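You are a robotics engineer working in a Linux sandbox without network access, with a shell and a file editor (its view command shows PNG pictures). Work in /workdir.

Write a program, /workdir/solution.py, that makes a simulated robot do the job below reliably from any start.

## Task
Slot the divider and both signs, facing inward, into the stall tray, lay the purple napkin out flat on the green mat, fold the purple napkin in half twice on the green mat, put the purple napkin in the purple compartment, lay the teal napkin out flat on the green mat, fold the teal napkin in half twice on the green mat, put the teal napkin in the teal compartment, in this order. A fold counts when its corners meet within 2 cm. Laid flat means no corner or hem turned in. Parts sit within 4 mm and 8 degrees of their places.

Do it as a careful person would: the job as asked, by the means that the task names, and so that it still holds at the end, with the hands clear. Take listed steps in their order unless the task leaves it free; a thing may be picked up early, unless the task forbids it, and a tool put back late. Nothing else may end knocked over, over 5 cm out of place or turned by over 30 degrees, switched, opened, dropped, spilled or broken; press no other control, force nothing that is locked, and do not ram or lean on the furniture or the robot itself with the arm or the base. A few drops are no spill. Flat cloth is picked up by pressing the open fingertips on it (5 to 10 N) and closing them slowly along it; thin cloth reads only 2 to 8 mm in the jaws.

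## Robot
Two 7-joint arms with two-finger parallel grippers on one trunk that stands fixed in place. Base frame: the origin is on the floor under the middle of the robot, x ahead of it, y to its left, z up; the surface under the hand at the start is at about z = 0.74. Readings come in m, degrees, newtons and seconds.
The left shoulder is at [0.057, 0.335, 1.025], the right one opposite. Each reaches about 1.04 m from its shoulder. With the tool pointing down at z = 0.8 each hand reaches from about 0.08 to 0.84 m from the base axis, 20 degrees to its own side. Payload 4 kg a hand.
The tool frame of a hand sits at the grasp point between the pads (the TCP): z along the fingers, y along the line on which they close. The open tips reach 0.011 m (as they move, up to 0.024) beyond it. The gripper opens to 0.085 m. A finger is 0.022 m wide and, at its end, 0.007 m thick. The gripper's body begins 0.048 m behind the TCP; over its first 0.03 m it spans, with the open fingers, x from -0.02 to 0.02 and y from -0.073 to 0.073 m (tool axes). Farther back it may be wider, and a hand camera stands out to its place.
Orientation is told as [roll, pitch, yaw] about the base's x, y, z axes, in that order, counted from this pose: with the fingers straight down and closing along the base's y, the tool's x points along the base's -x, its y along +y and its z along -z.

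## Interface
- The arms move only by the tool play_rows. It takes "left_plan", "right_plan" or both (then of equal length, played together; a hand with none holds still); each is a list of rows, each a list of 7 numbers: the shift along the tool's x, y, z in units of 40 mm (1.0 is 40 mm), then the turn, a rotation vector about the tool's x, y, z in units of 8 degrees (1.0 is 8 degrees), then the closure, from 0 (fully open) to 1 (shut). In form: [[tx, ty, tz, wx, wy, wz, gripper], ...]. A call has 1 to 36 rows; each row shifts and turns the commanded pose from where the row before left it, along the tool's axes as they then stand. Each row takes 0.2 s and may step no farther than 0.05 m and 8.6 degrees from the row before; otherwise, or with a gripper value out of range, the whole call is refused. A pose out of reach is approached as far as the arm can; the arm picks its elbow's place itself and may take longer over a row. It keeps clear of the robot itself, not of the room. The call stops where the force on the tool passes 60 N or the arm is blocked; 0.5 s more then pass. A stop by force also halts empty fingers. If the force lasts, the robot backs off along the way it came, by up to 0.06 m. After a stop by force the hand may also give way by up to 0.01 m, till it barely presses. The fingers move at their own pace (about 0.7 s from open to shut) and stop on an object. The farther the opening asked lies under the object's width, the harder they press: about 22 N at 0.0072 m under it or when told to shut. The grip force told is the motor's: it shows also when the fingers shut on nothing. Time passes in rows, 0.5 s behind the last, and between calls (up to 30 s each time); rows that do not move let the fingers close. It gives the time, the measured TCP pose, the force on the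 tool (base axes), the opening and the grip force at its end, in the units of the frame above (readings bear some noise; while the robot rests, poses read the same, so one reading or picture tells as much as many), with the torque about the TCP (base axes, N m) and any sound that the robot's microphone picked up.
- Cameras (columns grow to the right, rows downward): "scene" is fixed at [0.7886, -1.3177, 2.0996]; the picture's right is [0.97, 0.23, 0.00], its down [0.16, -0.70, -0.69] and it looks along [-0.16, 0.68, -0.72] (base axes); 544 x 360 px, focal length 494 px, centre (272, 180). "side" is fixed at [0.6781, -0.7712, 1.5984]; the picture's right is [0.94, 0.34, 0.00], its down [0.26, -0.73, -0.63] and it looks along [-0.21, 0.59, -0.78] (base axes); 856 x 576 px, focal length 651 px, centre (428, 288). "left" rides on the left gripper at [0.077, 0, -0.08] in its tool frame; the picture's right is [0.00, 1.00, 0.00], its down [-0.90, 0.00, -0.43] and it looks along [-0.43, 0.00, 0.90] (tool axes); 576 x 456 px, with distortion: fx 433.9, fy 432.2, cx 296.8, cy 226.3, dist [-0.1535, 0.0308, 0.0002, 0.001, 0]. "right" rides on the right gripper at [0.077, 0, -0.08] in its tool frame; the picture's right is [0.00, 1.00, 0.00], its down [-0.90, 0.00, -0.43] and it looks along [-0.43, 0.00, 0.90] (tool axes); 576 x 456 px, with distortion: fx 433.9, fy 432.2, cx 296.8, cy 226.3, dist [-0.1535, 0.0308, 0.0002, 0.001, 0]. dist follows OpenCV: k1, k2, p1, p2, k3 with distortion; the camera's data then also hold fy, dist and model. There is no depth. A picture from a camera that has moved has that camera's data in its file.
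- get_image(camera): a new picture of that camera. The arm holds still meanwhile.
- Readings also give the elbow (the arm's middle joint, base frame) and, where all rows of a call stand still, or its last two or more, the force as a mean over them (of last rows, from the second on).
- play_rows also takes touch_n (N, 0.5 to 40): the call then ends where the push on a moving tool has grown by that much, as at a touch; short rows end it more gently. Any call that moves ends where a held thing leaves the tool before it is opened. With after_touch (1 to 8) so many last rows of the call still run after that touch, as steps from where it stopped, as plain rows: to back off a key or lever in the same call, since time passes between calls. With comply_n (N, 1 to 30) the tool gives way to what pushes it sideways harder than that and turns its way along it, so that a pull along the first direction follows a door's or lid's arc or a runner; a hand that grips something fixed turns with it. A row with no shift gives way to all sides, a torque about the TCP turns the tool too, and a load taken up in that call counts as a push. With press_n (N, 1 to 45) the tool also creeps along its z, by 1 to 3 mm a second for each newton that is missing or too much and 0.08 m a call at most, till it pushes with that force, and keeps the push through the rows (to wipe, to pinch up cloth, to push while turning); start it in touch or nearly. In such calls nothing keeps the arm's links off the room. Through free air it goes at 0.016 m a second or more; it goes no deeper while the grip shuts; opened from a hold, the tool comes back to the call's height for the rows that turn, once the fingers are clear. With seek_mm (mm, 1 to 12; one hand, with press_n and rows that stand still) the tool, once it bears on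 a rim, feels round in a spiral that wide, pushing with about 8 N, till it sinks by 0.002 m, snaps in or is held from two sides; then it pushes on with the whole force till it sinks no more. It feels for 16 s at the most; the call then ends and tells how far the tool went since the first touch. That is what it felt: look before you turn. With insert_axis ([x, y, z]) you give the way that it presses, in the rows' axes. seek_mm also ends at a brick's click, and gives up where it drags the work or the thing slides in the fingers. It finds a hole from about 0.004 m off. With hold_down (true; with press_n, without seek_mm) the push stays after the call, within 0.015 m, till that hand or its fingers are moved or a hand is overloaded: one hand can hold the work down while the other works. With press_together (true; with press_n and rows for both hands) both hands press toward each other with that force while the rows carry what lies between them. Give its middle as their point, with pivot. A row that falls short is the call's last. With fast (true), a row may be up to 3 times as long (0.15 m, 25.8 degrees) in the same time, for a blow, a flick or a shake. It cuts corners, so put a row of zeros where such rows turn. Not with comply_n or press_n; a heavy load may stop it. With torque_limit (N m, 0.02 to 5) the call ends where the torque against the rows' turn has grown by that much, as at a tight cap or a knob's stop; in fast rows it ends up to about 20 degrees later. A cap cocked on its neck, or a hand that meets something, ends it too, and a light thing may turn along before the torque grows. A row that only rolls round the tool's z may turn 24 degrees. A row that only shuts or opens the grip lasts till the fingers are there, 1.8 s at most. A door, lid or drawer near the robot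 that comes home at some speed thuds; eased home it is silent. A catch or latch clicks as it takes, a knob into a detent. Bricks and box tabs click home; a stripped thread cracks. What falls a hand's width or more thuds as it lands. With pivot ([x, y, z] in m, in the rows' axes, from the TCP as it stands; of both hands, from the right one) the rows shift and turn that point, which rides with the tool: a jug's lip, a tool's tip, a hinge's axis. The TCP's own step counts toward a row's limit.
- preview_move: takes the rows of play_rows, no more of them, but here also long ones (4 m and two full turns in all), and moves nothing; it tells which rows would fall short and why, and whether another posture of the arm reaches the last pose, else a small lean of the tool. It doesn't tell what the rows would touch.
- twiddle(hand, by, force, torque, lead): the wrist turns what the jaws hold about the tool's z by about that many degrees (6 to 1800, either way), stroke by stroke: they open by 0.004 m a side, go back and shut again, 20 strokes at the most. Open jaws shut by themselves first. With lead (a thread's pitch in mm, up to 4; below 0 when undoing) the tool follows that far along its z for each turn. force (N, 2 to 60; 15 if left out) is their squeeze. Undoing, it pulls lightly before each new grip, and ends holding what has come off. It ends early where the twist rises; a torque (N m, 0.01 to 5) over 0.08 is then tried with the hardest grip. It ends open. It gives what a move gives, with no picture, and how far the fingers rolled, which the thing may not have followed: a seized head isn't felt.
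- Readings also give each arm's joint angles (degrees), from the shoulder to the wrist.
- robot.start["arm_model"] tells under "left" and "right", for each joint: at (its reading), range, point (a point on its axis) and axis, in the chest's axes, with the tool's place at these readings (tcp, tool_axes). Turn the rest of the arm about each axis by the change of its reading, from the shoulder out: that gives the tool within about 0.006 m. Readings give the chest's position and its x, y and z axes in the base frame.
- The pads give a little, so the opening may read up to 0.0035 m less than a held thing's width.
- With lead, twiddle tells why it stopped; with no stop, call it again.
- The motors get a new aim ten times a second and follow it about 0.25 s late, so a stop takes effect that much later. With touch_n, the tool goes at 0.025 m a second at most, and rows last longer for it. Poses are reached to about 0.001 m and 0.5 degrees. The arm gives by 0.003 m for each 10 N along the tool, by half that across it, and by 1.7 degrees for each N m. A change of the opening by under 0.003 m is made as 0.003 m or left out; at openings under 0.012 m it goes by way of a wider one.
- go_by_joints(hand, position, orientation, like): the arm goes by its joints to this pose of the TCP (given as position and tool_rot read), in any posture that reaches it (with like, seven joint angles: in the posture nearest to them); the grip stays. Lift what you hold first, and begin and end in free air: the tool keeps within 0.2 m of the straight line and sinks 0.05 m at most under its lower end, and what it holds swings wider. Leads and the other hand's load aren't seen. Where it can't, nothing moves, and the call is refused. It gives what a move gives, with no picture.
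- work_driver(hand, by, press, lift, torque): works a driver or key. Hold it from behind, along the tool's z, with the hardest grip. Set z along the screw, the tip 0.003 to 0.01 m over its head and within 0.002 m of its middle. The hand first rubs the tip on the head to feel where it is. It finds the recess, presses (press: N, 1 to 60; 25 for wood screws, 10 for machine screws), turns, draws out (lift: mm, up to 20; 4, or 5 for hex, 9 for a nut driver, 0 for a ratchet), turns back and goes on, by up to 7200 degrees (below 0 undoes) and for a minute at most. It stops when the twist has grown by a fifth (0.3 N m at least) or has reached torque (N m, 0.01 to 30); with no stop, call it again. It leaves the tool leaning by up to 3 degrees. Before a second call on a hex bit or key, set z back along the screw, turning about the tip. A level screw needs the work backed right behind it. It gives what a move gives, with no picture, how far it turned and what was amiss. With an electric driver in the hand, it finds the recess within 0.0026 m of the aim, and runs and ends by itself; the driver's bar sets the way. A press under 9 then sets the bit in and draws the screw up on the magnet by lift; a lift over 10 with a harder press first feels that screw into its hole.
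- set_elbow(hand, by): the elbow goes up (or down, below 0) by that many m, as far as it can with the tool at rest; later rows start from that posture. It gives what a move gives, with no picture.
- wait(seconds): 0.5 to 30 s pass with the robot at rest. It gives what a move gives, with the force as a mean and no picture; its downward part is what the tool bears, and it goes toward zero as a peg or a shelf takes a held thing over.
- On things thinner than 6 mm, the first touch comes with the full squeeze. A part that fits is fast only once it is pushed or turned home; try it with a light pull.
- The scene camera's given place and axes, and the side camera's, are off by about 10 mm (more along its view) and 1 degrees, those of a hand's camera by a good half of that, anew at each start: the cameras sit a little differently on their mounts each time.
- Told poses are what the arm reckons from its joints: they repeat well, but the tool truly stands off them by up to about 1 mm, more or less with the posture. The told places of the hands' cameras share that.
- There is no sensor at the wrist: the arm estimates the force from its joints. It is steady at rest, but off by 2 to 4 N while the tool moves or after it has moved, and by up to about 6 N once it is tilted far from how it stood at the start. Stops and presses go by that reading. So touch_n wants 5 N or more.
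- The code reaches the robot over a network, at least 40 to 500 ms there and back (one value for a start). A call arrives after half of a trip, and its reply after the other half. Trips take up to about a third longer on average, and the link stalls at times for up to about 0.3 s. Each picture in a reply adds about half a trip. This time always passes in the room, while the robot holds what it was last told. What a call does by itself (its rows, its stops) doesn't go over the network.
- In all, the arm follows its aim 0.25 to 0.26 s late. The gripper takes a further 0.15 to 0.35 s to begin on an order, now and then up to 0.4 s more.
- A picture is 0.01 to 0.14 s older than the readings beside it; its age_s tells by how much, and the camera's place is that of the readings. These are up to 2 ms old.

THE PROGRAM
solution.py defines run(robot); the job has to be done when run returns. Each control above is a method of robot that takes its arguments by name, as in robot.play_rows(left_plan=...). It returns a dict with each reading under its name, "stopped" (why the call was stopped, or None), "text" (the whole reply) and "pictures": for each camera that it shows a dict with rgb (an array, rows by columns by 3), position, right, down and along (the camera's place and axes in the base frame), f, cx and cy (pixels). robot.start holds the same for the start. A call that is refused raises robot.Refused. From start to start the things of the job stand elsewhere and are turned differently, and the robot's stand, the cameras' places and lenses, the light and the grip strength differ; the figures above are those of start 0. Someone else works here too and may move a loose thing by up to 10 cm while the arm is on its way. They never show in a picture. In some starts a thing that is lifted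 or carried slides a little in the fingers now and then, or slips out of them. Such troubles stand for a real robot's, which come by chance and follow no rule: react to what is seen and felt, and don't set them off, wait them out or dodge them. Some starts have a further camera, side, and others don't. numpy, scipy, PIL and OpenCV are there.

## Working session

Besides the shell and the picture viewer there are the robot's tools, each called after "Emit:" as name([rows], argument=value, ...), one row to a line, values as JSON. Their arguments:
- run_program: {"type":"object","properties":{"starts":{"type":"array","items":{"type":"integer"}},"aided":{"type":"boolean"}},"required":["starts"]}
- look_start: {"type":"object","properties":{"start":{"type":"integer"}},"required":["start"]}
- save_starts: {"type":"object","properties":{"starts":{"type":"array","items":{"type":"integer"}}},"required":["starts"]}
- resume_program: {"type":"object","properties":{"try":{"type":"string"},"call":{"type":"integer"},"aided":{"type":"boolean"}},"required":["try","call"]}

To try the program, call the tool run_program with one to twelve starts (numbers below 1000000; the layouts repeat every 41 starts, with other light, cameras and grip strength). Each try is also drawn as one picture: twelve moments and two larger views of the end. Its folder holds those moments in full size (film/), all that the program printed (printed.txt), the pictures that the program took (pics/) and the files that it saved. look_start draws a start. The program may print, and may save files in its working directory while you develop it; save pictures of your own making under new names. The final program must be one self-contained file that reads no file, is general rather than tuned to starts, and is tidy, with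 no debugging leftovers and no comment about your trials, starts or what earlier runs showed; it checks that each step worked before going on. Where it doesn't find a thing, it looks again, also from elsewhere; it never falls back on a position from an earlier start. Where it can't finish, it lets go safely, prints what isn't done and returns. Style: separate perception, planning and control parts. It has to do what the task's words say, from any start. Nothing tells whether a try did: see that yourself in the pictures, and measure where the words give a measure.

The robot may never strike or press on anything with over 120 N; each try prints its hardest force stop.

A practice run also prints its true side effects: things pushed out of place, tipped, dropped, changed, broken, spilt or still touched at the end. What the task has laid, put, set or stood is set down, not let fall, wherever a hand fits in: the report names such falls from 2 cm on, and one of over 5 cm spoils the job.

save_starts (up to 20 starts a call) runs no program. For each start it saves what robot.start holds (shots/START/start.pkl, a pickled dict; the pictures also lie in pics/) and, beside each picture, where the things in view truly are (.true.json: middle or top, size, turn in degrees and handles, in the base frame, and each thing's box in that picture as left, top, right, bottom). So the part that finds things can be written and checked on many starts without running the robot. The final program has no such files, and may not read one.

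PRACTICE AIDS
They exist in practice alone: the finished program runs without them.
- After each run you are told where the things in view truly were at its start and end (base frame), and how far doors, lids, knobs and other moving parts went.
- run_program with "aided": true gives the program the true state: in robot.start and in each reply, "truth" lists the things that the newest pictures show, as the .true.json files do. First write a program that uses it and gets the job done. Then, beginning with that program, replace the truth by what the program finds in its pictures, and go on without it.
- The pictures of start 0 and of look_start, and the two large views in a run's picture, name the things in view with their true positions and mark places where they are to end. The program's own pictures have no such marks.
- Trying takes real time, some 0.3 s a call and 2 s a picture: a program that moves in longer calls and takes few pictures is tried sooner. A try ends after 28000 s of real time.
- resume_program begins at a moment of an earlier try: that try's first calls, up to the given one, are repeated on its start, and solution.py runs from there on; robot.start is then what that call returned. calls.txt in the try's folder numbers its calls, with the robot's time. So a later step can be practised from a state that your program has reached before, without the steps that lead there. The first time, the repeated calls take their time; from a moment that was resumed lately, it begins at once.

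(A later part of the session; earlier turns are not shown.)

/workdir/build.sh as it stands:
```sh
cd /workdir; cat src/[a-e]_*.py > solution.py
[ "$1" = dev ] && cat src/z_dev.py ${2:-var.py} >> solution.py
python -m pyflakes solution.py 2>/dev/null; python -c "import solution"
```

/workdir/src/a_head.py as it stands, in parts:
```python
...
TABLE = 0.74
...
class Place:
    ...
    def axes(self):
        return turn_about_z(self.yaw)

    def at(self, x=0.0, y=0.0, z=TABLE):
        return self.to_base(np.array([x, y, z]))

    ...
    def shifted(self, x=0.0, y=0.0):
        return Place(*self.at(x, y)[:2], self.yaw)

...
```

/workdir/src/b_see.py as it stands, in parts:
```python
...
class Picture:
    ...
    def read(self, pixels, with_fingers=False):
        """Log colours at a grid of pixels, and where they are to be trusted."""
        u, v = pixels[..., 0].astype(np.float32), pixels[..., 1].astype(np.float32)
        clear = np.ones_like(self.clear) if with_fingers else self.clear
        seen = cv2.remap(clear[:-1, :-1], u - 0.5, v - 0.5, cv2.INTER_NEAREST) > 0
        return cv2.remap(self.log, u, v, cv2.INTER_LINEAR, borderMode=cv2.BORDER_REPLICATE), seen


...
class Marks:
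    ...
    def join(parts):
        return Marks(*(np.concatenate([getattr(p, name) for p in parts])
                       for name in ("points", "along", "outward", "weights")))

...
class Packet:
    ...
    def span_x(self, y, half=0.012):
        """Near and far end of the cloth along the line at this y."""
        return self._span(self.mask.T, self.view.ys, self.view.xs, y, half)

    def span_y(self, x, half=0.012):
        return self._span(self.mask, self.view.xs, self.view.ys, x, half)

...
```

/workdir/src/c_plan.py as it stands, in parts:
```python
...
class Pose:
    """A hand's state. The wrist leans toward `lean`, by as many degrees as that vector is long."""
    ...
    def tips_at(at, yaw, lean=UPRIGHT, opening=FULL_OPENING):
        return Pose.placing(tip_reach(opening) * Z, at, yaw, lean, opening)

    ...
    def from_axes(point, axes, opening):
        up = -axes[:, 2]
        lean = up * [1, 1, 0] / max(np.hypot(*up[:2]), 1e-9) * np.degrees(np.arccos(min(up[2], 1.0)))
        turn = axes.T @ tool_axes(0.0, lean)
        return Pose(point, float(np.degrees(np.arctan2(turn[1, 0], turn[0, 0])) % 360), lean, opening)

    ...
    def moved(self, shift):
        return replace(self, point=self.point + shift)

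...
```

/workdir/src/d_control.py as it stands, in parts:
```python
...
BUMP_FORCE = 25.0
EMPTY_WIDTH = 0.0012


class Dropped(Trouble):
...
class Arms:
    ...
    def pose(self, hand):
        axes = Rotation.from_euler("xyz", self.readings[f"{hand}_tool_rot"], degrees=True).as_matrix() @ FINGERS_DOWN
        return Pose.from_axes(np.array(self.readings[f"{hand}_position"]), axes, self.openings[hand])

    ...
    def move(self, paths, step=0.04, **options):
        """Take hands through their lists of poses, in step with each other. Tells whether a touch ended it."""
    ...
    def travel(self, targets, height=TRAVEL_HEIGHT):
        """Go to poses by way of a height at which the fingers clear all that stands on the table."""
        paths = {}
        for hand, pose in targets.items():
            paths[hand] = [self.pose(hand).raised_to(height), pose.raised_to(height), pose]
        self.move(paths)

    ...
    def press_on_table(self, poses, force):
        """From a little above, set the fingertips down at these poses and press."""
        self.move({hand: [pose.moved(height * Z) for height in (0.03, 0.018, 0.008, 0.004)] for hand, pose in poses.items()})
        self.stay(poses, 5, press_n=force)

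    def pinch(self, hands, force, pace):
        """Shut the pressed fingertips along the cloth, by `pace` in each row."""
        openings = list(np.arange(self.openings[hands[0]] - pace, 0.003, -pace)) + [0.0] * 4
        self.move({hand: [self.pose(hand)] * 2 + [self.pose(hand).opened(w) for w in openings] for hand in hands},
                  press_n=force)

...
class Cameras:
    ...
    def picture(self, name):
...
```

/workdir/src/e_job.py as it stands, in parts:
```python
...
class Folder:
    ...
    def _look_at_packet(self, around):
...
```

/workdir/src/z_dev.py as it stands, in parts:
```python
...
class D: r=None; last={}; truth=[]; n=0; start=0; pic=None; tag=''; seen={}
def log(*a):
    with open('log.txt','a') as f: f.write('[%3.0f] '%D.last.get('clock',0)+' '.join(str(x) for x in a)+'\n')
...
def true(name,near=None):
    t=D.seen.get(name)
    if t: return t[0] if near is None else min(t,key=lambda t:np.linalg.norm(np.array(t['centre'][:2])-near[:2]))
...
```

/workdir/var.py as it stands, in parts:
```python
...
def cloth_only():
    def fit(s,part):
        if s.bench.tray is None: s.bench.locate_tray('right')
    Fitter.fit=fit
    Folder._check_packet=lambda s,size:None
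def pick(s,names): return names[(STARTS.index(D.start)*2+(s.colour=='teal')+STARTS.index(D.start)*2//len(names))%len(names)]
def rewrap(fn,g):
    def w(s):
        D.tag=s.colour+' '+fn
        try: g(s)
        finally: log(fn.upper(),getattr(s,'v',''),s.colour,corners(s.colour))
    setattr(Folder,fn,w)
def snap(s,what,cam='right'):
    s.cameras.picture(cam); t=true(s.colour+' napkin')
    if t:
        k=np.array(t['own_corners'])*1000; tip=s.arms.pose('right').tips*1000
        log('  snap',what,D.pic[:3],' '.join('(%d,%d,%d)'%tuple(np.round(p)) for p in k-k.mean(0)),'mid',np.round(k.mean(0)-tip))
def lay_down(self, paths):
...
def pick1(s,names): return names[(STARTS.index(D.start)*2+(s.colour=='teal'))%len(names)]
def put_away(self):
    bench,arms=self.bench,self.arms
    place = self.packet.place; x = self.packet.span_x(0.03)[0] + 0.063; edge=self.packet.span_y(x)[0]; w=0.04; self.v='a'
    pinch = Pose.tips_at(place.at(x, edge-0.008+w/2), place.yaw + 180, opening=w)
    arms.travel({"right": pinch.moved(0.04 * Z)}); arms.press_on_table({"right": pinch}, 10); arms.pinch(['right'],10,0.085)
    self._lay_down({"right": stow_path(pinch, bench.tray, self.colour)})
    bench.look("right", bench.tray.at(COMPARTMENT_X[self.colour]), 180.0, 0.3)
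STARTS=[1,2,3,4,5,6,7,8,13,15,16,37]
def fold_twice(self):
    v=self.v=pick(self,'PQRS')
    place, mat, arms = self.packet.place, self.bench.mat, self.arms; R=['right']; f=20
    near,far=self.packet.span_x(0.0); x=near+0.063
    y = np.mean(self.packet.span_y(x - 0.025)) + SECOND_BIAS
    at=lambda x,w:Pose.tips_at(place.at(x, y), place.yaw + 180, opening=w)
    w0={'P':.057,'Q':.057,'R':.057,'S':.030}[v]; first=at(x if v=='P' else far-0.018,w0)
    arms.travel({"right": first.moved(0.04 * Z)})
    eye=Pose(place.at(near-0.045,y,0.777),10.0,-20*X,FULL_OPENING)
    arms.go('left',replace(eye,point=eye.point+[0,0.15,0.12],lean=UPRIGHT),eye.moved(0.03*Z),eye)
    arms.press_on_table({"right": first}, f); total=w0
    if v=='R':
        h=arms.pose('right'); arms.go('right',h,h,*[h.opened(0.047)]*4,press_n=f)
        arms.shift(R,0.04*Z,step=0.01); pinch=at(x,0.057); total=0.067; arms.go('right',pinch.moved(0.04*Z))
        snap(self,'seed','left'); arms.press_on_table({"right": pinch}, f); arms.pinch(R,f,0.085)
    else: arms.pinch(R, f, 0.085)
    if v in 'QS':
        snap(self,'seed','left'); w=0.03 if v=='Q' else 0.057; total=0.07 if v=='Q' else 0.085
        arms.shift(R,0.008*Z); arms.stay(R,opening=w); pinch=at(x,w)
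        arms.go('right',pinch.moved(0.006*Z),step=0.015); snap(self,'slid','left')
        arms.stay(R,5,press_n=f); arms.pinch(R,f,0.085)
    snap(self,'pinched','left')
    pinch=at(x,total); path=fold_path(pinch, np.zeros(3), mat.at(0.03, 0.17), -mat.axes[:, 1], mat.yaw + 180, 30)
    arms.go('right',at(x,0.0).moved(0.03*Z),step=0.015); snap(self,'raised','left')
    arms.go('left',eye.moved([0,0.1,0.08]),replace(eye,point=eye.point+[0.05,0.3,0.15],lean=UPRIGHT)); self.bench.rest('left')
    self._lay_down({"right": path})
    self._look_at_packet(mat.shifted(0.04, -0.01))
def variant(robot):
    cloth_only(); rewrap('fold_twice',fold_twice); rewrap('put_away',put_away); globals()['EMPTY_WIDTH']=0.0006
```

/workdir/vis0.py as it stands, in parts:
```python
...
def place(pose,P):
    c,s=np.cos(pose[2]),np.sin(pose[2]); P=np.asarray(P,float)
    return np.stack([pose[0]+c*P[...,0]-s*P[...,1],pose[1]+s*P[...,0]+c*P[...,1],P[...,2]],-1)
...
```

View /workdir/v/a.png

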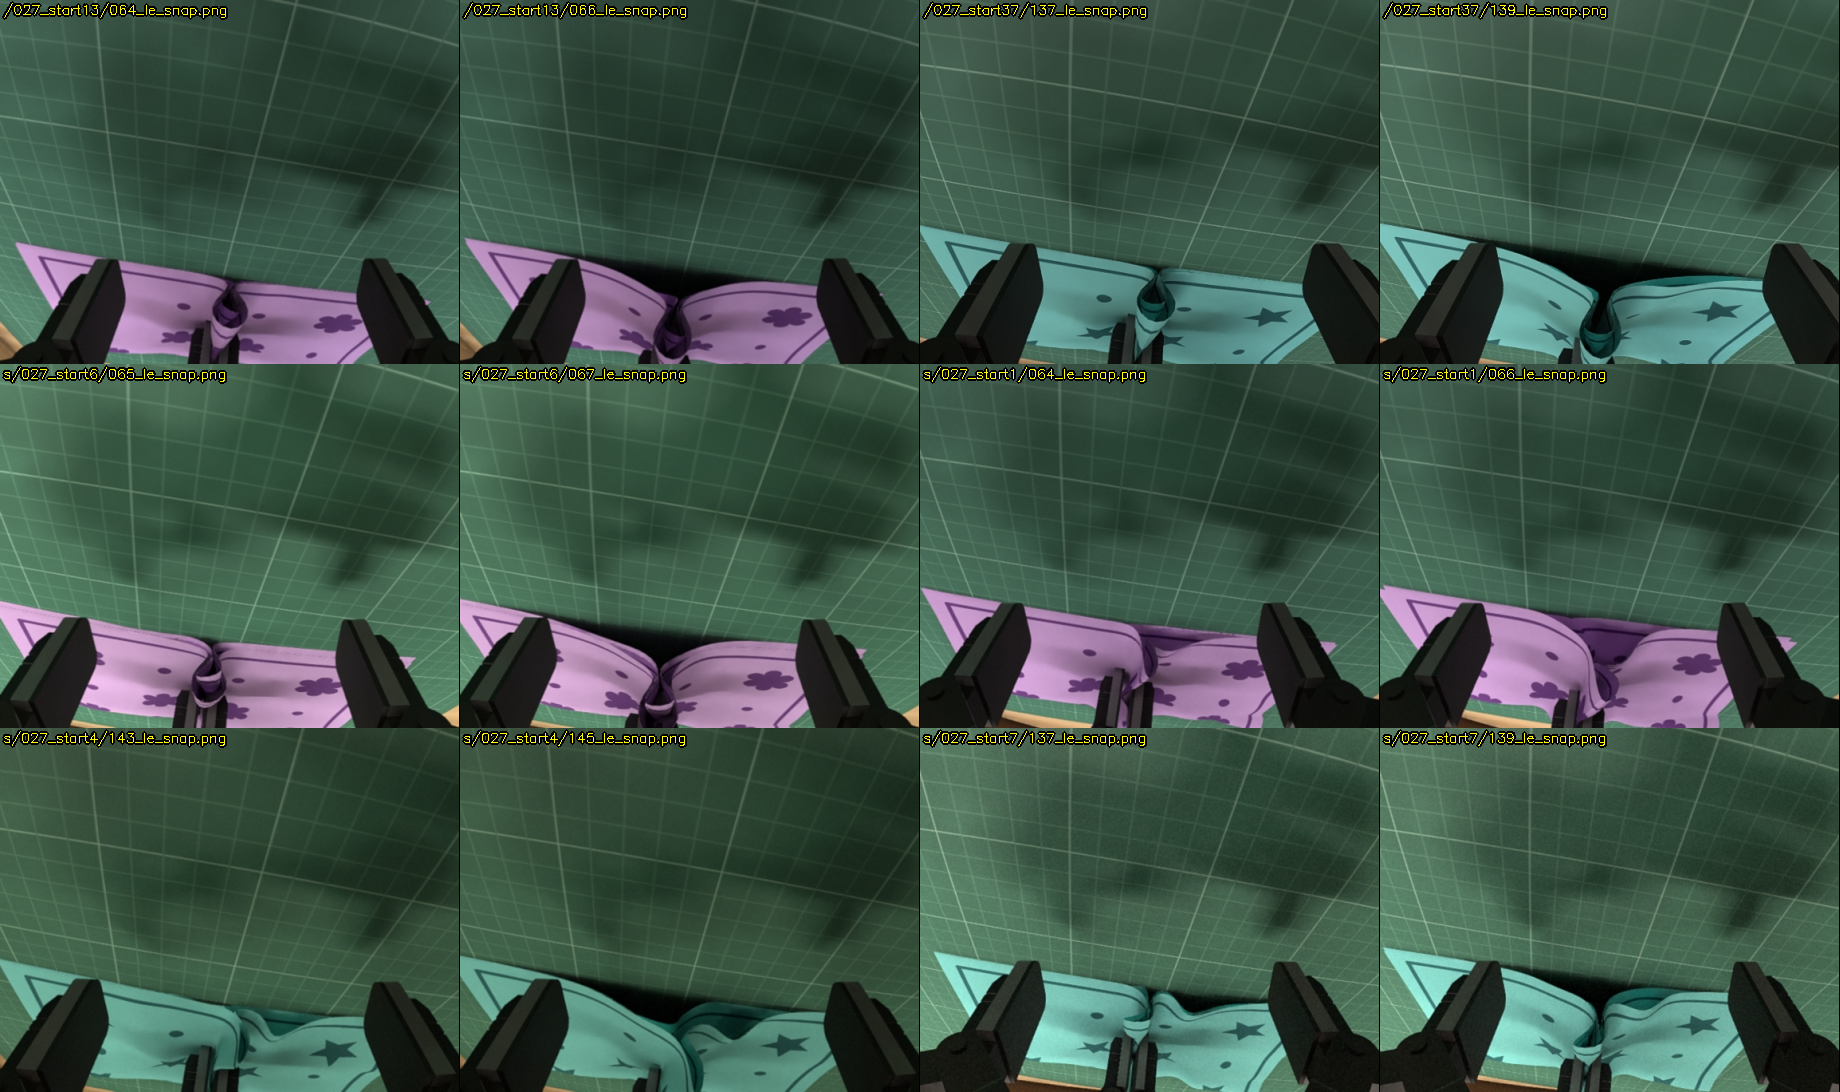

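```bash
cd /workdir
python - <<'E'
s=open('src/d_control.py').read()
s=s.replace('''        return Pose.from_axes(np.array(self.readings[f"{hand}_position"]), axes, self.openings[hand])''','''        pose = Pose.from_axes(np.array(self.readings[f"{hand}_position"]), axes, self.openings[hand])
        return replace(pose, yaw=(pose.yaw - LEAST_YAW[hand]) % 360 + LEAST_YAW[hand])''')
s=s.replace('EMPTY_WIDTH = 0.0012\n','EMPTY_WIDTH = 0.0012\nLEAST_YAW = {"left": -30.0, "right": 30.0}\n')
open('src/d_control.py','w').write(s)
E
cat cl.py
cat > v28.py <<'E'
STARTS=[1,2,3,4,5,6,7,8,13,15,18,37]
def snap2(s,what,cam,ref):
    s.cameras.picture(cam); t=true(s.colour+' napkin')
    if t:
        k=(np.array(t['own_corners'])-ref)@s.packet.place.axes*1000
        log('  snap',what,D.pic[:3],' '.join('(%d,%d,%d)'%tuple(np.round(p)) for p in k))
def fold_twice(self):
    v=self.v=pick(self,'abcdef')
    w,off={'a':(.030,-.001),'b':(.044,-.015),'c':(.044,-.001),'d':(.030,.013),'e':(.044,-.008),'f':(.057,-.014)}[v]; d=w+off
    pk=self.packet; place, mat, arms = pk.place, self.bench.mat, self.arms
    near,far=pk.span_x(-0.11); ex,ey=place.axes[:,0],place.axes[:,1]
    hn,hf=('left','right') if mat.y<0.06 else ('right','left')
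    cfg={hn:(near+0.016,0.0 if hn=='left' else 360.0,-7),hf:(far-0.022,180.0,7)}
    if v=='e': hn='right'; cfg={'right':(near+0.055,180.0,0)}
    def pose(h,s,z,lean=0,o=0.0):
        x,yaw,sp=cfg[h]; y0,y1=pk.span_y(x,0.008); S=y1-y0-2*d
        return Pose.tips_at(place.at(x,y0+off+w/2+s*S,TABLE+z),place.yaw+yaw,sp*ex+lean*ey,o)
    H=list(cfg); R=0.14-d
    for h in H:
        p=pose(h,0,0.12,0,w); arms.travel({h:p.moved(ex*0.04*np.sign(cfg[h][2]))})
    arms.move({h:[pose(h,0,0.05,0,w)] for h in H})
    ref=place.at(near,pk.span_y(near+0.016)[0])
    arms.press_on_table({h:pose(h,0,0,0,w) for h in H},12); arms.pinch(H,12,0.085)
    snap2(self,'pinched',hn,ref)
    arms.move({h:[pose(h,0.01,0.008),pose(h,0.2,0.4*R)] for h in H},step=0.012); snap2(self,'raised',hn,ref)
    arms.move({h:[pose(h,0.5,R-0.015,5),pose(h,0.725,0.68*R,20),pose(h,0.925,0.27*R,30),pose(h,1,0.008,30)] for h in H},step=0.012)
    snap2(self,'laid',hn,ref)
    arms.move({h:[pose(h,1,0.008,30,0.016),pose(h,1,0.008,30,0.016).moved(0.025*ey+0.008*Z)] for h in H},step=0.007)
    arms.move({h:[pose(h,1,0.04,15,0.016).moved(0.035*ey),pose(h,1,0.13,0,0.016).moved(0.03*ey+ex*0.03*np.sign(cfg[h][2]))] for h in H},step=0.03)
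    self._look_at_packet(place.shifted(0,0.055))
def variant(robot):
    cloth_only(); rewrap('fold_twice',fold_twice); rewrap('put_away',put_away); globals()['EMPTY_WIDTH']=0.0006
E
cat vc.py v28.py > var.py; ./build.sh dev
```

```text
import glob,re,sys,os
n=sys.argv[1] if len(sys.argv)>1 else sorted(os.listdir('runs'))[-1][:3]; full=len(sys.argv)>2
rows=[]
for r in sorted(glob.glob(f'runs/{n}_*')):
    cur=[]; txt=open(r+'/log.txt').read()
    for l in txt.splitlines():
        l=re.sub(r'^\[ *\d+\] +','',l)
        if l.startswith('LAY_OUT'): cur=[r[9:].replace('start','s')+l[8]]; rows.append(cur)
        elif l.startswith('pinch'): cur.append('w'+','.join('%.1f'%(float(x)*1000) for x in re.findall(r'[\d.]+',l)))
        elif l.startswith('FOLD_ONCE'): cur.append('F1 '+re.search(r'GAP (\d+)',l).group(1))
        elif l.startswith(('FOLD_TWICE','PUT_AWAY')): cur.append(re.sub(r'FOLD_TWICE|PUT_AWAY| purple| teal| open [\d.]+| span.*','',l).strip().replace('GAP','G').replace('top ','t'))
        elif l.startswith('snap') and full: cur.append('\n      '+l[5:])
    if 'Error' in txt: print(r,txt[-500:])
    p=open(r+'/printed.txt').read()[:90]
    if p.strip(): print(r,p)
for c in sorted(rows,key=lambda c:[x[0] for x in c if ' G ' in x][:1]): print(' | '.join(c))
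```

Emit:
run_program(starts=[1,2,3,4,5,6,7,8,13,15,18,37], aided=true)

```text
start 1: the program ran to its end; ended at 175 s after 74 calls; force stops 0; side effects: wn purple napkin is still touched; picture: runs/028_start1/film.png
truly, at the start (base frame, m): plywood divider middle [0.662, -0.141, 0.767], turned -115.0 degrees; stall sign middle [0.643, -0.079, 0.776], turned -115.0 degrees; stall sign middle [0.602, -0.166, 0.776], turned -115.0 degrees; purple napkin middle [0.37, 0.29, 0.74], its own corners [[0.23, 0.43, 0.74], [0.23, 0.15, 0.74], [0.51, 0.15, 0.74], [0.51, 0.43, 0.74]], 100% lying open; green mat top [0.4, -0.035, 0.74], turned -90.0 degrees; purple compartment top [0.33, -0.37, 0.745], turned -90.0 degrees; teal napkin middle [0.67, 0.29, 0.74], its own corners [[0.53, 0.43, 0.74], [0.53, 0.15, 0.74], [0.81, 0.15, 0.74], [0.81, 0.43, 0.74]], 100% lying open; teal compartment top [0.521, -0.37, 0.745], turned -90.0 degrees; sign block middle [0.642, -0.132, 0.75], turned -115.0 degrees; stall tray middle [0.435, -0.37, 0.757], turned -90.0 degrees
truly, at the end (base frame, m): plywood divider middle [0.662, -0.141, 0.767], turned -115.0 degrees; stall sign middle [0.643, -0.079, 0.776], turned -115.0 degrees; stall sign middle [0.602, -0.166, 0.776], turned -115.0 degrees; purple napkin middle [0.446, 0.051, 0.744], its own corners [[0.378, 0.124, 0.741], [0.388, 0.087, 0.749], [0.384, 0.075, 0.748], [0.377, 0.121, 0.74]], 25% lying open; green mat top [0.4, -0.035, 0.74], turned -90.0 degrees; purple compartment top [0.33, -0.37, 0.745], turned -90.0 degrees; teal napkin middle [0.67, 0.29, 0.74], its own corners [[0.53, 0.43, 0.74], [0.53, 0.15, 0.74], [0.81, 0.15, 0.74], [0.81, 0.43, 0.74]], 100% lying open; teal compartment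 top [0.521, -0.37, 0.745], turned -90.0 degrees; sign block middle [0.642, -0.132, 0.75], turned -115.0 degrees
Stopped: the left hand does not get to where it is sent. Not done: fold the purple napkin in half again; put the purple napkin in its compartment; lay the teal napkin out on the mat; fold the teal napkin in half; fold the teal napkin in half again; put the teal napkin in its compartment.
The hands are not clear: row 1 steps farther than a row can; nothing moved.

start 2: the program ran to its end; ended at 153 s after 76 calls; force stops 0; side effects: wn purple napkin is still touched; picture: runs/028_start2/film.png
truly, at the start (base frame, m): plywood divider middle [0.657, -0.111, 0.767], turned -81.0 degrees; stall sign middle [0.606, -0.07, 0.776], turned -81.0 degrees; stall sign middle [0.62, -0.165, 0.776], turned -81.0 degrees; purple napkin middle [0.37, 0.29, 0.74], its own corners [[0.23, 0.43, 0.74], [0.23, 0.15, 0.74], [0.51, 0.15, 0.74], [0.51, 0.43, 0.74]], 100% lying open; green mat top [0.4, -0.035, 0.74], turned -90.0 degrees; purple compartment top [0.331, -0.37, 0.745], turned -90.0 degrees; teal napkin middle [0.67, 0.29, 0.74], its own corners [[0.53, 0.43, 0.74], [0.53, 0.15, 0.74], [0.81, 0.15, 0.74], [0.81, 0.43, 0.74]], 100% lying open; teal compartment top [0.522, -0.37, 0.745], turned -90.0 degrees; stall tray middle [0.435, -0.37, 0.757], turned -90.0 degrees; sign block middle [0.635, -0.115, 0.75], turned -81.0 degrees
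truly, at the end (base frame, m): plywood divider middle [0.657, -0.111, 0.767], turned -81.0 degrees; stall sign middle [0.606, -0.07, 0.776], turned -81.0 degrees; stall sign middle [0.62, -0.165, 0.776], turned -81.0 degrees; purple napkin middle [0.438, 0.053, 0.745], its own corners [[0.375, 0.123, 0.741], [0.376, 0.081, 0.744], [0.375, 0.078, 0.747], [0.369, 0.118, 0.74]], 24% lying open; green mat top [0.4, -0.035, 0.74], turned -90.0 degrees; purple compartment top [0.331, -0.37, 0.745], turned -90.0 degrees; teal napkin middle [0.67, 0.29, 0.74], its own corners [[0.53, 0.43, 0.74], [0.53, 0.15, 0.74], [0.81, 0.15, 0.74], [0.81, 0.43, 0.74]], 100% lying open; teal compartment top [0.522, -0.37, 0.745], turned -90.0 degrees; sign block middle [0.635, -0.115, 0.75], turned -81.0 degrees
Stopped: the left hand does not get to where it is sent. Not done: fold the purple napkin in half again; put the purple napkin in its compartment; lay the teal napkin out on the mat; fold the teal napkin in half; fold the teal napkin in half again; put the teal napkin in its compartment.
The hands are not clear: row 1 steps farther than a row can; nothing moved.

start 3: the program ran to its end; ended at 293 s after 134 calls; force stops 0; side effects: wn teal napkin is still touched; picture: runs/028_start3/film.png
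truly, at the start (base frame, m): plywood divider middle [0.665, -0.106, 0.767], turned -82.0 degrees; stall sign middle [0.614, -0.065, 0.776], turned -82.0 degrees; stall sign middle [0.628, -0.16, 0.776], turned -82.0 degrees; purple napkin middle [0.37, 0.29, 0.74], its own corners [[0.23, 0.43, 0.74], [0.23, 0.15, 0.74], [0.51, 0.15, 0.74], [0.51, 0.43, 0.74]], 100% lying open; green mat top [0.4, -0.035, 0.74], turned -90.0 degrees; purple compartment top [0.331, -0.37, 0.745], turned -90.0 degrees; teal napkin middle [0.67, 0.29, 0.74], its own corners [[0.53, 0.43, 0.74], [0.53, 0.15, 0.74], [0.81, 0.15, 0.74], [0.81, 0.43, 0.74]], 100% lying open; teal compartment top [0.522, -0.37, 0.745], turned -90.0 degrees; stall tray middle [0.435, -0.37, 0.757], turned -90.0 degrees; sign block middle [0.643, -0.109, 0.75], turned -82.0 degrees
truly, at the end (base frame, m): plywood divider middle [0.665, -0.106, 0.767], turned -82.0 degrees; stall sign middle [0.614, -0.065, 0.776], turned -82.0 degrees; stall sign middle [0.628, -0.16, 0.776], turned -82.0 degrees; purple napkin middle [0.333, -0.373, 0.75], its own corners [[0.263, -0.31, 0.746], [0.287, -0.323, 0.762], [0.274, -0.329, 0.763], [0.265, -0.311, 0.745]], 23% lying open; green mat top [0.4, -0.035, 0.74], turned -90.0 degrees; purple compartment top [0.331, -0.37, 0.745], turned -90.0 degrees; teal napkin middle [0.439, 0.049, 0.745], its own corners [[0.374, 0.118, 0.741], [0.38, 0.091, 0.748], [0.376, 0.078, 0.748], [0.374, 0.115, 0.74]], 23% lying open; teal compartment top [0.522, -0.37, 0.745], turned -90.0 degrees; sign block middle [0.643, -0.109, 0.75], turned -82.0 degrees
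Stopped: the right hand does not get to where it is sent. Not done: fold the teal napkin in half again; put the teal napkin in its compartment.
The hands are not clear: row 1 steps farther than a row can; nothing moved.

start 4: the program ran to its end; ended at 363 s after 154 calls; force stops 0; side effects: none; picture: runs/028_start4/film.png
truly, at the start (base frame, m): plywood divider middle [0.662, 0.003, 0.767], turned -88.0 degrees; stall sign middle [0.617, 0.05, 0.776], turned -88.0 degrees; stall sign middle [0.619, -0.046, 0.776], turned -88.0 degrees; purple napkin middle [0.37, 0.39, 0.74], its own corners [[0.23, 0.53, 0.74], [0.23, 0.25, 0.74], [0.51, 0.25, 0.74], [0.51, 0.53, 0.74]], 100% lying open; green mat top [0.4, 0.065, 0.74], turned -90.0 degrees; purple compartment top [0.33, -0.27, 0.745], turned -90.0 degrees; teal napkin middle [0.67, 0.39, 0.74], its own corners [[0.53, 0.53, 0.74], [0.53, 0.25, 0.74], [0.81, 0.25, 0.74], [0.81, 0.53, 0.74]], 100% lying open; teal compartment top [0.521, -0.27, 0.745], turned -90.0 degrees; sign block middle [0.64, 0.003, 0.75], turned -88.0 degrees; stall tray middle [0.435, -0.27, 0.757], turned -90.0 degrees
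truly, at the end (base frame, m): plywood divider middle [0.662, 0.003, 0.767], turned -88.0 degrees; stall sign middle [0.617, 0.05, 0.776], turned -88.0 degrees; stall sign middle [0.619, -0.046, 0.776], turned -88.0 degrees; purple napkin middle [0.336, -0.276, 0.749], its own corners [[0.267, -0.215, 0.746], [0.269, -0.246, 0.755], [0.267, -0.248, 0.753], [0.269, -0.216, 0.745]], 23% lying open; green mat top [0.4, 0.065, 0.74], turned -90.0 degrees; purple compartment top [0.33, -0.27, 0.745], turned -90.0 degrees; teal napkin middle [0.524, -0.274, 0.75], its own corners [[0.446, -0.218, 0.746], [0.463, -0.253, 0.754], [0.461, -0.252, 0.748], [0.45, -0.214, 0.745]], 24% lying open; teal compartment top [0.521, -0.27, 0.745], turned -90.0 degrees; stall tray middle [0.435, -0.27, 0.757], turned -90.0 degrees

start 5: the program ran to its end; ended at 172 s after 75 calls; force stops 0; side effects: none; picture: runs/028_start5/film.png
truly, at the start (base frame, m): plywood divider middle [0.711, -0.045, 0.767], turned -85.0 degrees; stall sign middle [0.663, -0.002, 0.776], turned -85.0 degrees; stall sign middle [0.671, -0.097, 0.776], turned -85.0 degrees; purple napkin middle [0.42, 0.34, 0.74], its own corners [[0.28, 0.48, 0.74], [0.28, 0.2, 0.74], [0.56, 0.2, 0.74], [0.56, 0.48, 0.74]], 100% lying open; green mat top [0.45, 0.015, 0.74], turned -90.0 degrees; purple compartment top [0.38, -0.32, 0.745], turned -90.0 degrees; teal napkin middle [0.72, 0.34, 0.74], its own corners [[0.58, 0.48, 0.74], [0.58, 0.2, 0.74], [0.86, 0.2, 0.74], [0.86, 0.48, 0.74]], 100% lying open; teal compartment top [0.571, -0.32, 0.745], turned -90.0 degrees; sign block middle [0.689, -0.047, 0.75], turned -85.0 degrees; stall tray middle [0.485, -0.32, 0.757], turned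 -90.0 degrees
truly, at the end (base frame, m): plywood divider middle [0.711, -0.045, 0.767], turned -85.0 degrees; stall sign middle [0.663, -0.002, 0.776], turned -85.0 degrees; stall sign middle [0.671, -0.097, 0.776], turned -85.0 degrees; purple napkin middle [0.496, 0.049, 0.745], its own corners [[0.422, 0.13, 0.74], [0.438, 0.051, 0.754], [0.456, -0.012, 0.74], [0.422, 0.128, 0.74]], 26% lying open; green mat top [0.45, 0.015, 0.74], turned -90.0 degrees; purple compartment top [0.38, -0.32, 0.745], turned -90.0 degrees; teal napkin middle [0.72, 0.34, 0.74], its own corners [[0.58, 0.48, 0.74], [0.58, 0.2, 0.74], [0.86, 0.2, 0.74], [0.86, 0.48, 0.74]], 100% lying open; teal compartment top [0.571, -0.32, 0.745], turned -90.0 degrees; sign block middle [0.689, -0.047, 0.75], turned -85.0 degrees; stall tray middle [0.485, -0.32, 0.757], turned -90.0 degrees
Stopped: the left hand does not get to where it is sent. Not done: fold the purple napkin in half again; put the purple napkin in its compartment; lay the teal napkin out on the mat; fold the teal napkin in half; fold the teal napkin in half again; put the teal napkin in its compartment.
The hands are not clear: the right hand does not get to where it is sent.

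start 6: the program ran to its end; ended at 193 s after 89 calls; force stops 0; side effects: none; picture: runs/028_start6/film.png
truly, at the start (base frame, m): plywood divider middle [0.662, -0.104, 0.767], turned -91.0 degrees; stall sign middle [0.619, -0.055, 0.776], turned -91.0 degrees; stall sign middle [0.617, -0.151, 0.776], turned -91.0 degrees; purple napkin middle [0.37, 0.29, 0.74], its own corners [[0.23, 0.43, 0.74], [0.23, 0.15, 0.74], [0.51, 0.15, 0.74], [0.51, 0.43, 0.74]], 100% lying open; green mat top [0.4, -0.035, 0.74], turned -90.0 degrees; purple compartment top [0.331, -0.37, 0.745], turned -90.0 degrees; teal napkin middle [0.67, 0.29, 0.74], its own corners [[0.53, 0.43, 0.74], [0.53, 0.15, 0.74], [0.81, 0.15, 0.74], [0.81, 0.43, 0.74]], 100% lying open; teal compartment top [0.522, -0.37, 0.745], turned -90.0 degrees; stall tray middle [0.435, -0.37, 0.757], turned -90.0 degrees; sign block middle [0.64, -0.103, 0.75], turned -91.0 degrees
truly, at the end (base frame, m): plywood divider middle [0.662, -0.104, 0.767], turned -91.0 degrees; stall sign middle [0.619, -0.055, 0.776], turned -91.0 degrees; stall sign middle [0.617, -0.151, 0.776], turned -91.0 degrees; purple napkin middle [0.334, -0.373, 0.749], its own corners [[0.264, -0.309, 0.746], [0.27, -0.35, 0.755], [0.268, -0.359, 0.754], [0.262, -0.313, 0.745]], 23% lying open; green mat top [0.4, -0.035, 0.74], turned -90.0 degrees; purple compartment top [0.331, -0.37, 0.745], turned -90.0 degrees; teal napkin middle [0.67, 0.29, 0.74], its own corners [[0.53, 0.43, 0.74], [0.53, 0.15, 0.74], [0.81, 0.15, 0.74], [0.81, 0.43, 0.74]], 100% lying open; teal compartment top [0.522, -0.37, 0.745], turned -90.0 degrees; stall tray middle [0.435, -0.37, 0.757], turned -90.0 degrees
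Stopped: the left hand does not get to where it is sent. Not done: lay the teal napkin out on the mat; fold the teal napkin in half; fold the teal napkin in half again; put the teal napkin in its compartment.

start 7: the program ran to its end; ended at 169 s after 73 calls; force stops 0; side effects: wn purple napkin is still touched; picture: runs/028_start7/film.png
truly, at the start (base frame, m): plywood divider middle [0.657, -0.096, 0.767], turned -82.0 degrees; stall sign middle [0.607, -0.054, 0.776], turned -82.0 degrees; stall sign middle [0.62, -0.149, 0.776], turned -82.0 degrees; purple napkin middle [0.37, 0.29, 0.74], its own corners [[0.23, 0.43, 0.74], [0.23, 0.15, 0.74], [0.51, 0.15, 0.74], [0.51, 0.43, 0.74]], 100% lying open; green mat top [0.4, -0.035, 0.74], turned -90.0 degrees; purple compartment top [0.33, -0.37, 0.745], turned -90.0 degrees; teal napkin middle [0.67, 0.29, 0.74], its own corners [[0.53, 0.43, 0.74], [0.53, 0.15, 0.74], [0.81, 0.15, 0.74], [0.81, 0.43, 0.74]], 100% lying open; teal compartment top [0.521, -0.37, 0.745], turned -90.0 degrees; sign block middle [0.635, -0.099, 0.75], turned -82.0 degrees; stall tray middle [0.435, -0.37, 0.757], turned -90.0 degrees
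truly, at the end (base frame, m): plywood divider middle [0.657, -0.096, 0.767], turned -82.0 degrees; stall sign middle [0.607, -0.054, 0.776], turned -82.0 degrees; stall sign middle [0.62, -0.149, 0.776], turned -82.0 degrees; purple napkin middle [0.44, 0.057, 0.745], its own corners [[0.367, 0.119, 0.741], [0.378, 0.081, 0.75], [0.377, 0.075, 0.751], [0.368, 0.117, 0.74]], 24% lying open; green mat top [0.4, -0.035, 0.74], turned -90.0 degrees; purple compartment top [0.33, -0.37, 0.745], turned -90.0 degrees; teal napkin middle [0.67, 0.29, 0.74], its own corners [[0.53, 0.43, 0.74], [0.53, 0.15, 0.74], [0.81, 0.15, 0.74], [0.81, 0.43, 0.74]], 100% lying open; teal compartment top [0.521, -0.37, 0.745], turned -90.0 degrees; sign block middle [0.635, -0.099, 0.75], turned -82.0 degrees
Stopped: the left hand does not get to where it is sent. Not done: fold the purple napkin in half again; put the purple napkin in its compartment; lay the teal napkin out on the mat; fold the teal napkin in half; fold the teal napkin in half again; put the teal napkin in its compartment.
The hands are not clear: row 1 steps farther than a row can; nothing moved.

start 8: the program ran to its end; ended at 267 s after 136 calls; force stops 0; side effects: wn teal napkin is still touched; picture: runs/028_start8/film.png
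truly, at the start (base frame, m): plywood divider middle [0.715, -0.056, 0.767], turned -96.0 degrees; stall sign middle [0.676, -0.003, 0.776], turned -96.0 degrees; stall sign middle [0.666, -0.099, 0.776], turned -96.0 degrees; purple napkin middle [0.42, 0.34, 0.74], its own corners [[0.28, 0.48, 0.74], [0.28, 0.2, 0.74], [0.56, 0.2, 0.74], [0.56, 0.48, 0.74]], 100% lying open; green mat top [0.45, 0.015, 0.74], turned -90.0 degrees; purple compartment top [0.381, -0.32, 0.745], turned -90.0 degrees; teal napkin middle [0.72, 0.34, 0.74], its own corners [[0.58, 0.48, 0.74], [0.58, 0.2, 0.74], [0.86, 0.2, 0.74], [0.86, 0.48, 0.74]], 100% lying open; teal compartment top [0.572, -0.32, 0.745], turned -90.0 degrees; stall tray middle [0.485, -0.32, 0.757], turned -90.0 degrees; sign block middle [0.693, -0.054, 0.75], turned -96.0 degrees
truly, at the end (base frame, m): plywood divider middle [0.715, -0.056, 0.767], turned -96.0 degrees; stall sign middle [0.676, -0.003, 0.776], turned -96.0 degrees; stall sign middle [0.666, -0.099, 0.776], turned -96.0 degrees; purple napkin middle [0.384, -0.322, 0.75], its own corners [[0.311, -0.256, 0.746], [0.332, -0.278, 0.746], [0.332, -0.309, 0.778], [0.31, -0.263, 0.745]], 24% lying open; green mat top [0.45, 0.015, 0.74], turned -90.0 degrees; purple compartment top [0.381, -0.32, 0.745], turned -90.0 degrees; teal napkin middle [0.495, 0.035, 0.744], its own corners [[0.434, 0.122, 0.741], [0.443, 0.06, 0.751], [0.436, 0.051, 0.758], [0.432, 0.119, 0.74]], 27% lying open; teal compartment top [0.572, -0.32, 0.745], turned -90.0 degrees; sign block middle [0.693, -0.054, 0.75], turned -96.0 degrees; stall tray middle [0.485, -0.32, 0.757], turned -90.0 degrees
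Stopped: the left hand does not get to where it is sent. Not done: fold the teal napkin in half again; put the teal napkin in its compartment.
The hands are not clear: row 1 steps farther than a row can; nothing moved.

start 13: the program ran to its end; ended at 321 s after 150 calls; force stops 0; side effects: none; picture: runs/028_start13/film.png
truly, at the start (base frame, m): plywood divider middle [0.667, -0.008, 0.767], turned -96.0 degrees; stall sign middle [0.628, 0.044, 0.776], turned -96.0 degrees; stall sign middle [0.619, -0.051, 0.776], turned -96.0 degrees; purple napkin middle [0.37, 0.39, 0.74], its own corners [[0.23, 0.53, 0.74], [0.23, 0.25, 0.74], [0.51, 0.25, 0.74], [0.51, 0.53, 0.74]], 100% lying open; green mat top [0.4, 0.065, 0.74], turned -90.0 degrees; purple compartment top [0.33, -0.27, 0.745], turned -90.0 degrees; teal napkin middle [0.67, 0.39, 0.74], its own corners [[0.53, 0.53, 0.74], [0.53, 0.25, 0.74], [0.81, 0.25, 0.74], [0.81, 0.53, 0.74]], 100% lying open; teal compartment top [0.521, -0.27, 0.745], turned -90.0 degrees; stall tray middle [0.435, -0.27, 0.757], turned -90.0 degrees; sign block middle [0.645, -0.006, 0.75], turned -96.0 degrees
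truly, at the end (base frame, m): plywood divider middle [0.667, -0.008, 0.767], turned -96.0 degrees; stall sign middle [0.628, 0.044, 0.776], turned -96.0 degrees; stall sign middle [0.619, -0.051, 0.776], turned -96.0 degrees; purple napkin middle [0.334, -0.273, 0.749], its own corners [[0.261, -0.214, 0.745], [0.27, -0.227, 0.747], [0.267, -0.247, 0.754], [0.264, -0.213, 0.745]], 23% lying open; green mat top [0.4, 0.065, 0.74], turned -90.0 degrees; purple compartment top [0.33, -0.27, 0.745], turned -90.0 degrees; teal napkin middle [0.526, -0.275, 0.75], its own corners [[0.455, -0.216, 0.746], [0.458, -0.237, 0.75], [0.457, -0.25, 0.754], [0.454, -0.218, 0.745]], 23% lying open; teal compartment top [0.521, -0.27, 0.745], turned -90.0 degrees; stall tray middle [0.435, -0.27, 0.757], turned -90.0 degrees

start 15: the program ran to its end; ended at 156 s after 72 calls; force stops 0; side effects: wn purple napkin is still touched; picture: runs/028_start15/film.png
truly, at the start (base frame, m): plywood divider middle [0.663, -0.05, 0.767], turned -104.0 degrees; stall sign middle [0.631, 0.007, 0.776], turned -104.0 degrees; stall sign middle [0.609, -0.087, 0.776], turned -104.0 degrees; purple napkin middle [0.37, 0.34, 0.74], its own corners [[0.23, 0.48, 0.74], [0.23, 0.2, 0.74], [0.51, 0.2, 0.74], [0.51, 0.48, 0.74]], 100% lying open; green mat top [0.4, 0.015, 0.74], turned -90.0 degrees; purple compartment top [0.331, -0.32, 0.745], turned -90.0 degrees; teal napkin middle [0.67, 0.34, 0.74], its own corners [[0.53, 0.48, 0.74], [0.53, 0.2, 0.74], [0.81, 0.2, 0.74], [0.81, 0.48, 0.74]], 100% lying open; teal compartment top [0.522, -0.32, 0.745], turned -90.0 degrees; sign block middle [0.641, -0.045, 0.75], turned -104.0 degrees; stall tray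 middle [0.435, -0.32, 0.757], turned -90.0 degrees
truly, at the end (base frame, m): plywood divider middle [0.665, -0.05, 0.767], turned -103.0 degrees; stall sign middle [0.633, 0.006, 0.776], turned -103.0 degrees; stall sign middle [0.611, -0.087, 0.776], turned -103.0 degrees; purple napkin middle [0.442, 0.052, 0.745], its own corners [[0.379, 0.133, 0.741], [0.386, 0.076, 0.756], [0.383, 0.079, 0.76], [0.381, 0.13, 0.74]], 26% lying open; green mat top [0.4, 0.015, 0.74], turned -90.0 degrees; purple compartment top [0.331, -0.32, 0.745], turned -90.0 degrees; teal napkin middle [0.67, 0.34, 0.74], its own corners [[0.53, 0.48, 0.74], [0.53, 0.2, 0.74], [0.81, 0.2, 0.74], [0.81, 0.48, 0.74]], 100% lying open; teal compartment top [0.522, -0.32, 0.745], turned -90.0 degrees; sign block middle [0.643, -0.045, 0.75], turned -103.0 degrees; stall tray middle [0.435, -0.32, 0.757], turned -90.0 degrees
Stopped: the left hand does not get to where it is sent. Not done: fold the purple napkin in half again; put the purple napkin in its compartment; lay the teal napkin out on the mat; fold the teal napkin in half; fold the teal napkin in half again; put the teal napkin in its compartment.
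The hands are not clear: row 1 steps farther than a row can; nothing moved.

start 18: the program ran to its end; ended at 160 s after 76 calls; force stops 0; side effects: none; picture: runs/028_start18/film.png
truly, at the start (base frame, m): plywood divider middle [0.712, 0.155, 0.767], turned -90.0 degrees; stall sign middle [0.668, 0.203, 0.776], turned -90.0 degrees; stall sign middle [0.668, 0.107, 0.776], turned -90.0 degrees; purple napkin middle [0.42, 0.54, 0.74], its own corners [[0.28, 0.68, 0.74], [0.28, 0.4, 0.74], [0.56, 0.4, 0.74], [0.56, 0.68, 0.74]], 100% lying open; green mat top [0.45, 0.215, 0.74], turned -90.0 degrees; purple compartment top [0.381, -0.12, 0.745], turned -90.0 degrees; teal napkin middle [0.72, 0.54, 0.74], its own corners [[0.58, 0.68, 0.74], [0.58, 0.4, 0.74], [0.86, 0.4, 0.74], [0.86, 0.68, 0.74]], 100% lying open; teal compartment top [0.572, -0.12, 0.745], turned -90.0 degrees; stall tray middle [0.485, -0.12, 0.757], turned -90.0 degrees
truly, at the end (base frame, m): plywood divider middle [0.712, 0.155, 0.767], turned -90.0 degrees; stall sign middle [0.668, 0.203, 0.776], turned -90.0 degrees; stall sign middle [0.668, 0.107, 0.776], turned -90.0 degrees; purple napkin middle [0.493, 0.189, 0.746], its own corners [[0.43, 0.273, 0.741], [0.425, 0.195, 0.742], [0.424, 0.18, 0.751], [0.428, 0.27, 0.74]], 26% lying open; green mat top [0.45, 0.215, 0.74], turned -90.0 degrees; purple compartment top [0.381, -0.12, 0.745], turned -90.0 degrees; teal napkin middle [0.72, 0.54, 0.74], its own corners [[0.58, 0.68, 0.74], [0.58, 0.4, 0.74], [0.86, 0.4, 0.74], [0.86, 0.68, 0.74]], 100% lying open; teal compartment top [0.572, -0.12, 0.745], turned -90.0 degrees; sign block middle [0.69, 0.155, 0.75], turned -90.0 degrees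; stall tray middle [0.485, -0.12, 0.757], turned -90.0 degrees
Stopped: the right hand does not get to where it is sent. Not done: fold the purple napkin in half again; put the purple napkin in its compartment; lay the teal napkin out on the mat; fold the teal napkin in half; fold the teal napkin in half again; put the teal napkin in its compartment.
The hands are not clear: the right hand does not get to where it is sent.

start 37: the program ran to its end; ended at 159 s after 74 calls; force stops 0; side effects: wn purple napkin is still touched; picture: runs/028_start37/film.png
truly, at the start (base frame, m): plywood divider middle [0.662, -0.095, 0.767], turned -90.0 degrees; stall sign middle [0.618, -0.047, 0.776], turned -90.0 degrees; stall sign middle [0.618, -0.143, 0.776], turned -90.0 degrees; purple napkin middle [0.37, 0.29, 0.74], its own corners [[0.23, 0.43, 0.74], [0.23, 0.15, 0.74], [0.51, 0.15, 0.74], [0.51, 0.43, 0.74]], 100% lying open; green mat top [0.4, -0.035, 0.74], turned -90.0 degrees; purple compartment top [0.331, -0.37, 0.745], turned -90.0 degrees; teal napkin middle [0.67, 0.29, 0.74], its own corners [[0.53, 0.43, 0.74], [0.53, 0.15, 0.74], [0.81, 0.15, 0.74], [0.81, 0.43, 0.74]], 100% lying open; teal compartment top [0.522, -0.37, 0.745], turned -90.0 degrees; stall tray middle [0.435, -0.37, 0.757], turned -90.0 degrees; sign block middle [0.64, -0.095, 0.75], turned -90.0 degrees
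truly, at the end (base frame, m): plywood divider middle [0.662, -0.095, 0.767], turned -90.0 degrees; stall sign middle [0.618, -0.047, 0.776], turned -90.0 degrees; stall sign middle [0.618, -0.143, 0.776], turned -90.0 degrees; purple napkin middle [0.443, 0.051, 0.743], its own corners [[0.377, 0.124, 0.741], [0.385, 0.09, 0.749], [0.384, 0.085, 0.75], [0.376, 0.121, 0.74]], 26% lying open; green mat top [0.4, -0.035, 0.74], turned -90.0 degrees; purple compartment top [0.331, -0.37, 0.745], turned -90.0 degrees; teal napkin middle [0.67, 0.29, 0.74], its own corners [[0.53, 0.43, 0.74], [0.53, 0.15, 0.74], [0.81, 0.15, 0.74], [0.81, 0.43, 0.74]], 100% lying open; teal compartment top [0.522, -0.37, 0.745], turned -90.0 degrees; sign block middle [0.64, -0.095, 0.75], turned -90.0 degrees
Stopped: the right hand does not get to where it is sent. Not done: fold the purple napkin in half again; put the purple napkin in its compartment; lay the teal napkin out on the mat; fold the teal napkin in half; fold the teal napkin in half again; put the teal napkin in its compartment.
The hands are not clear: row 1 steps farther than a row can; nothing moved.
```

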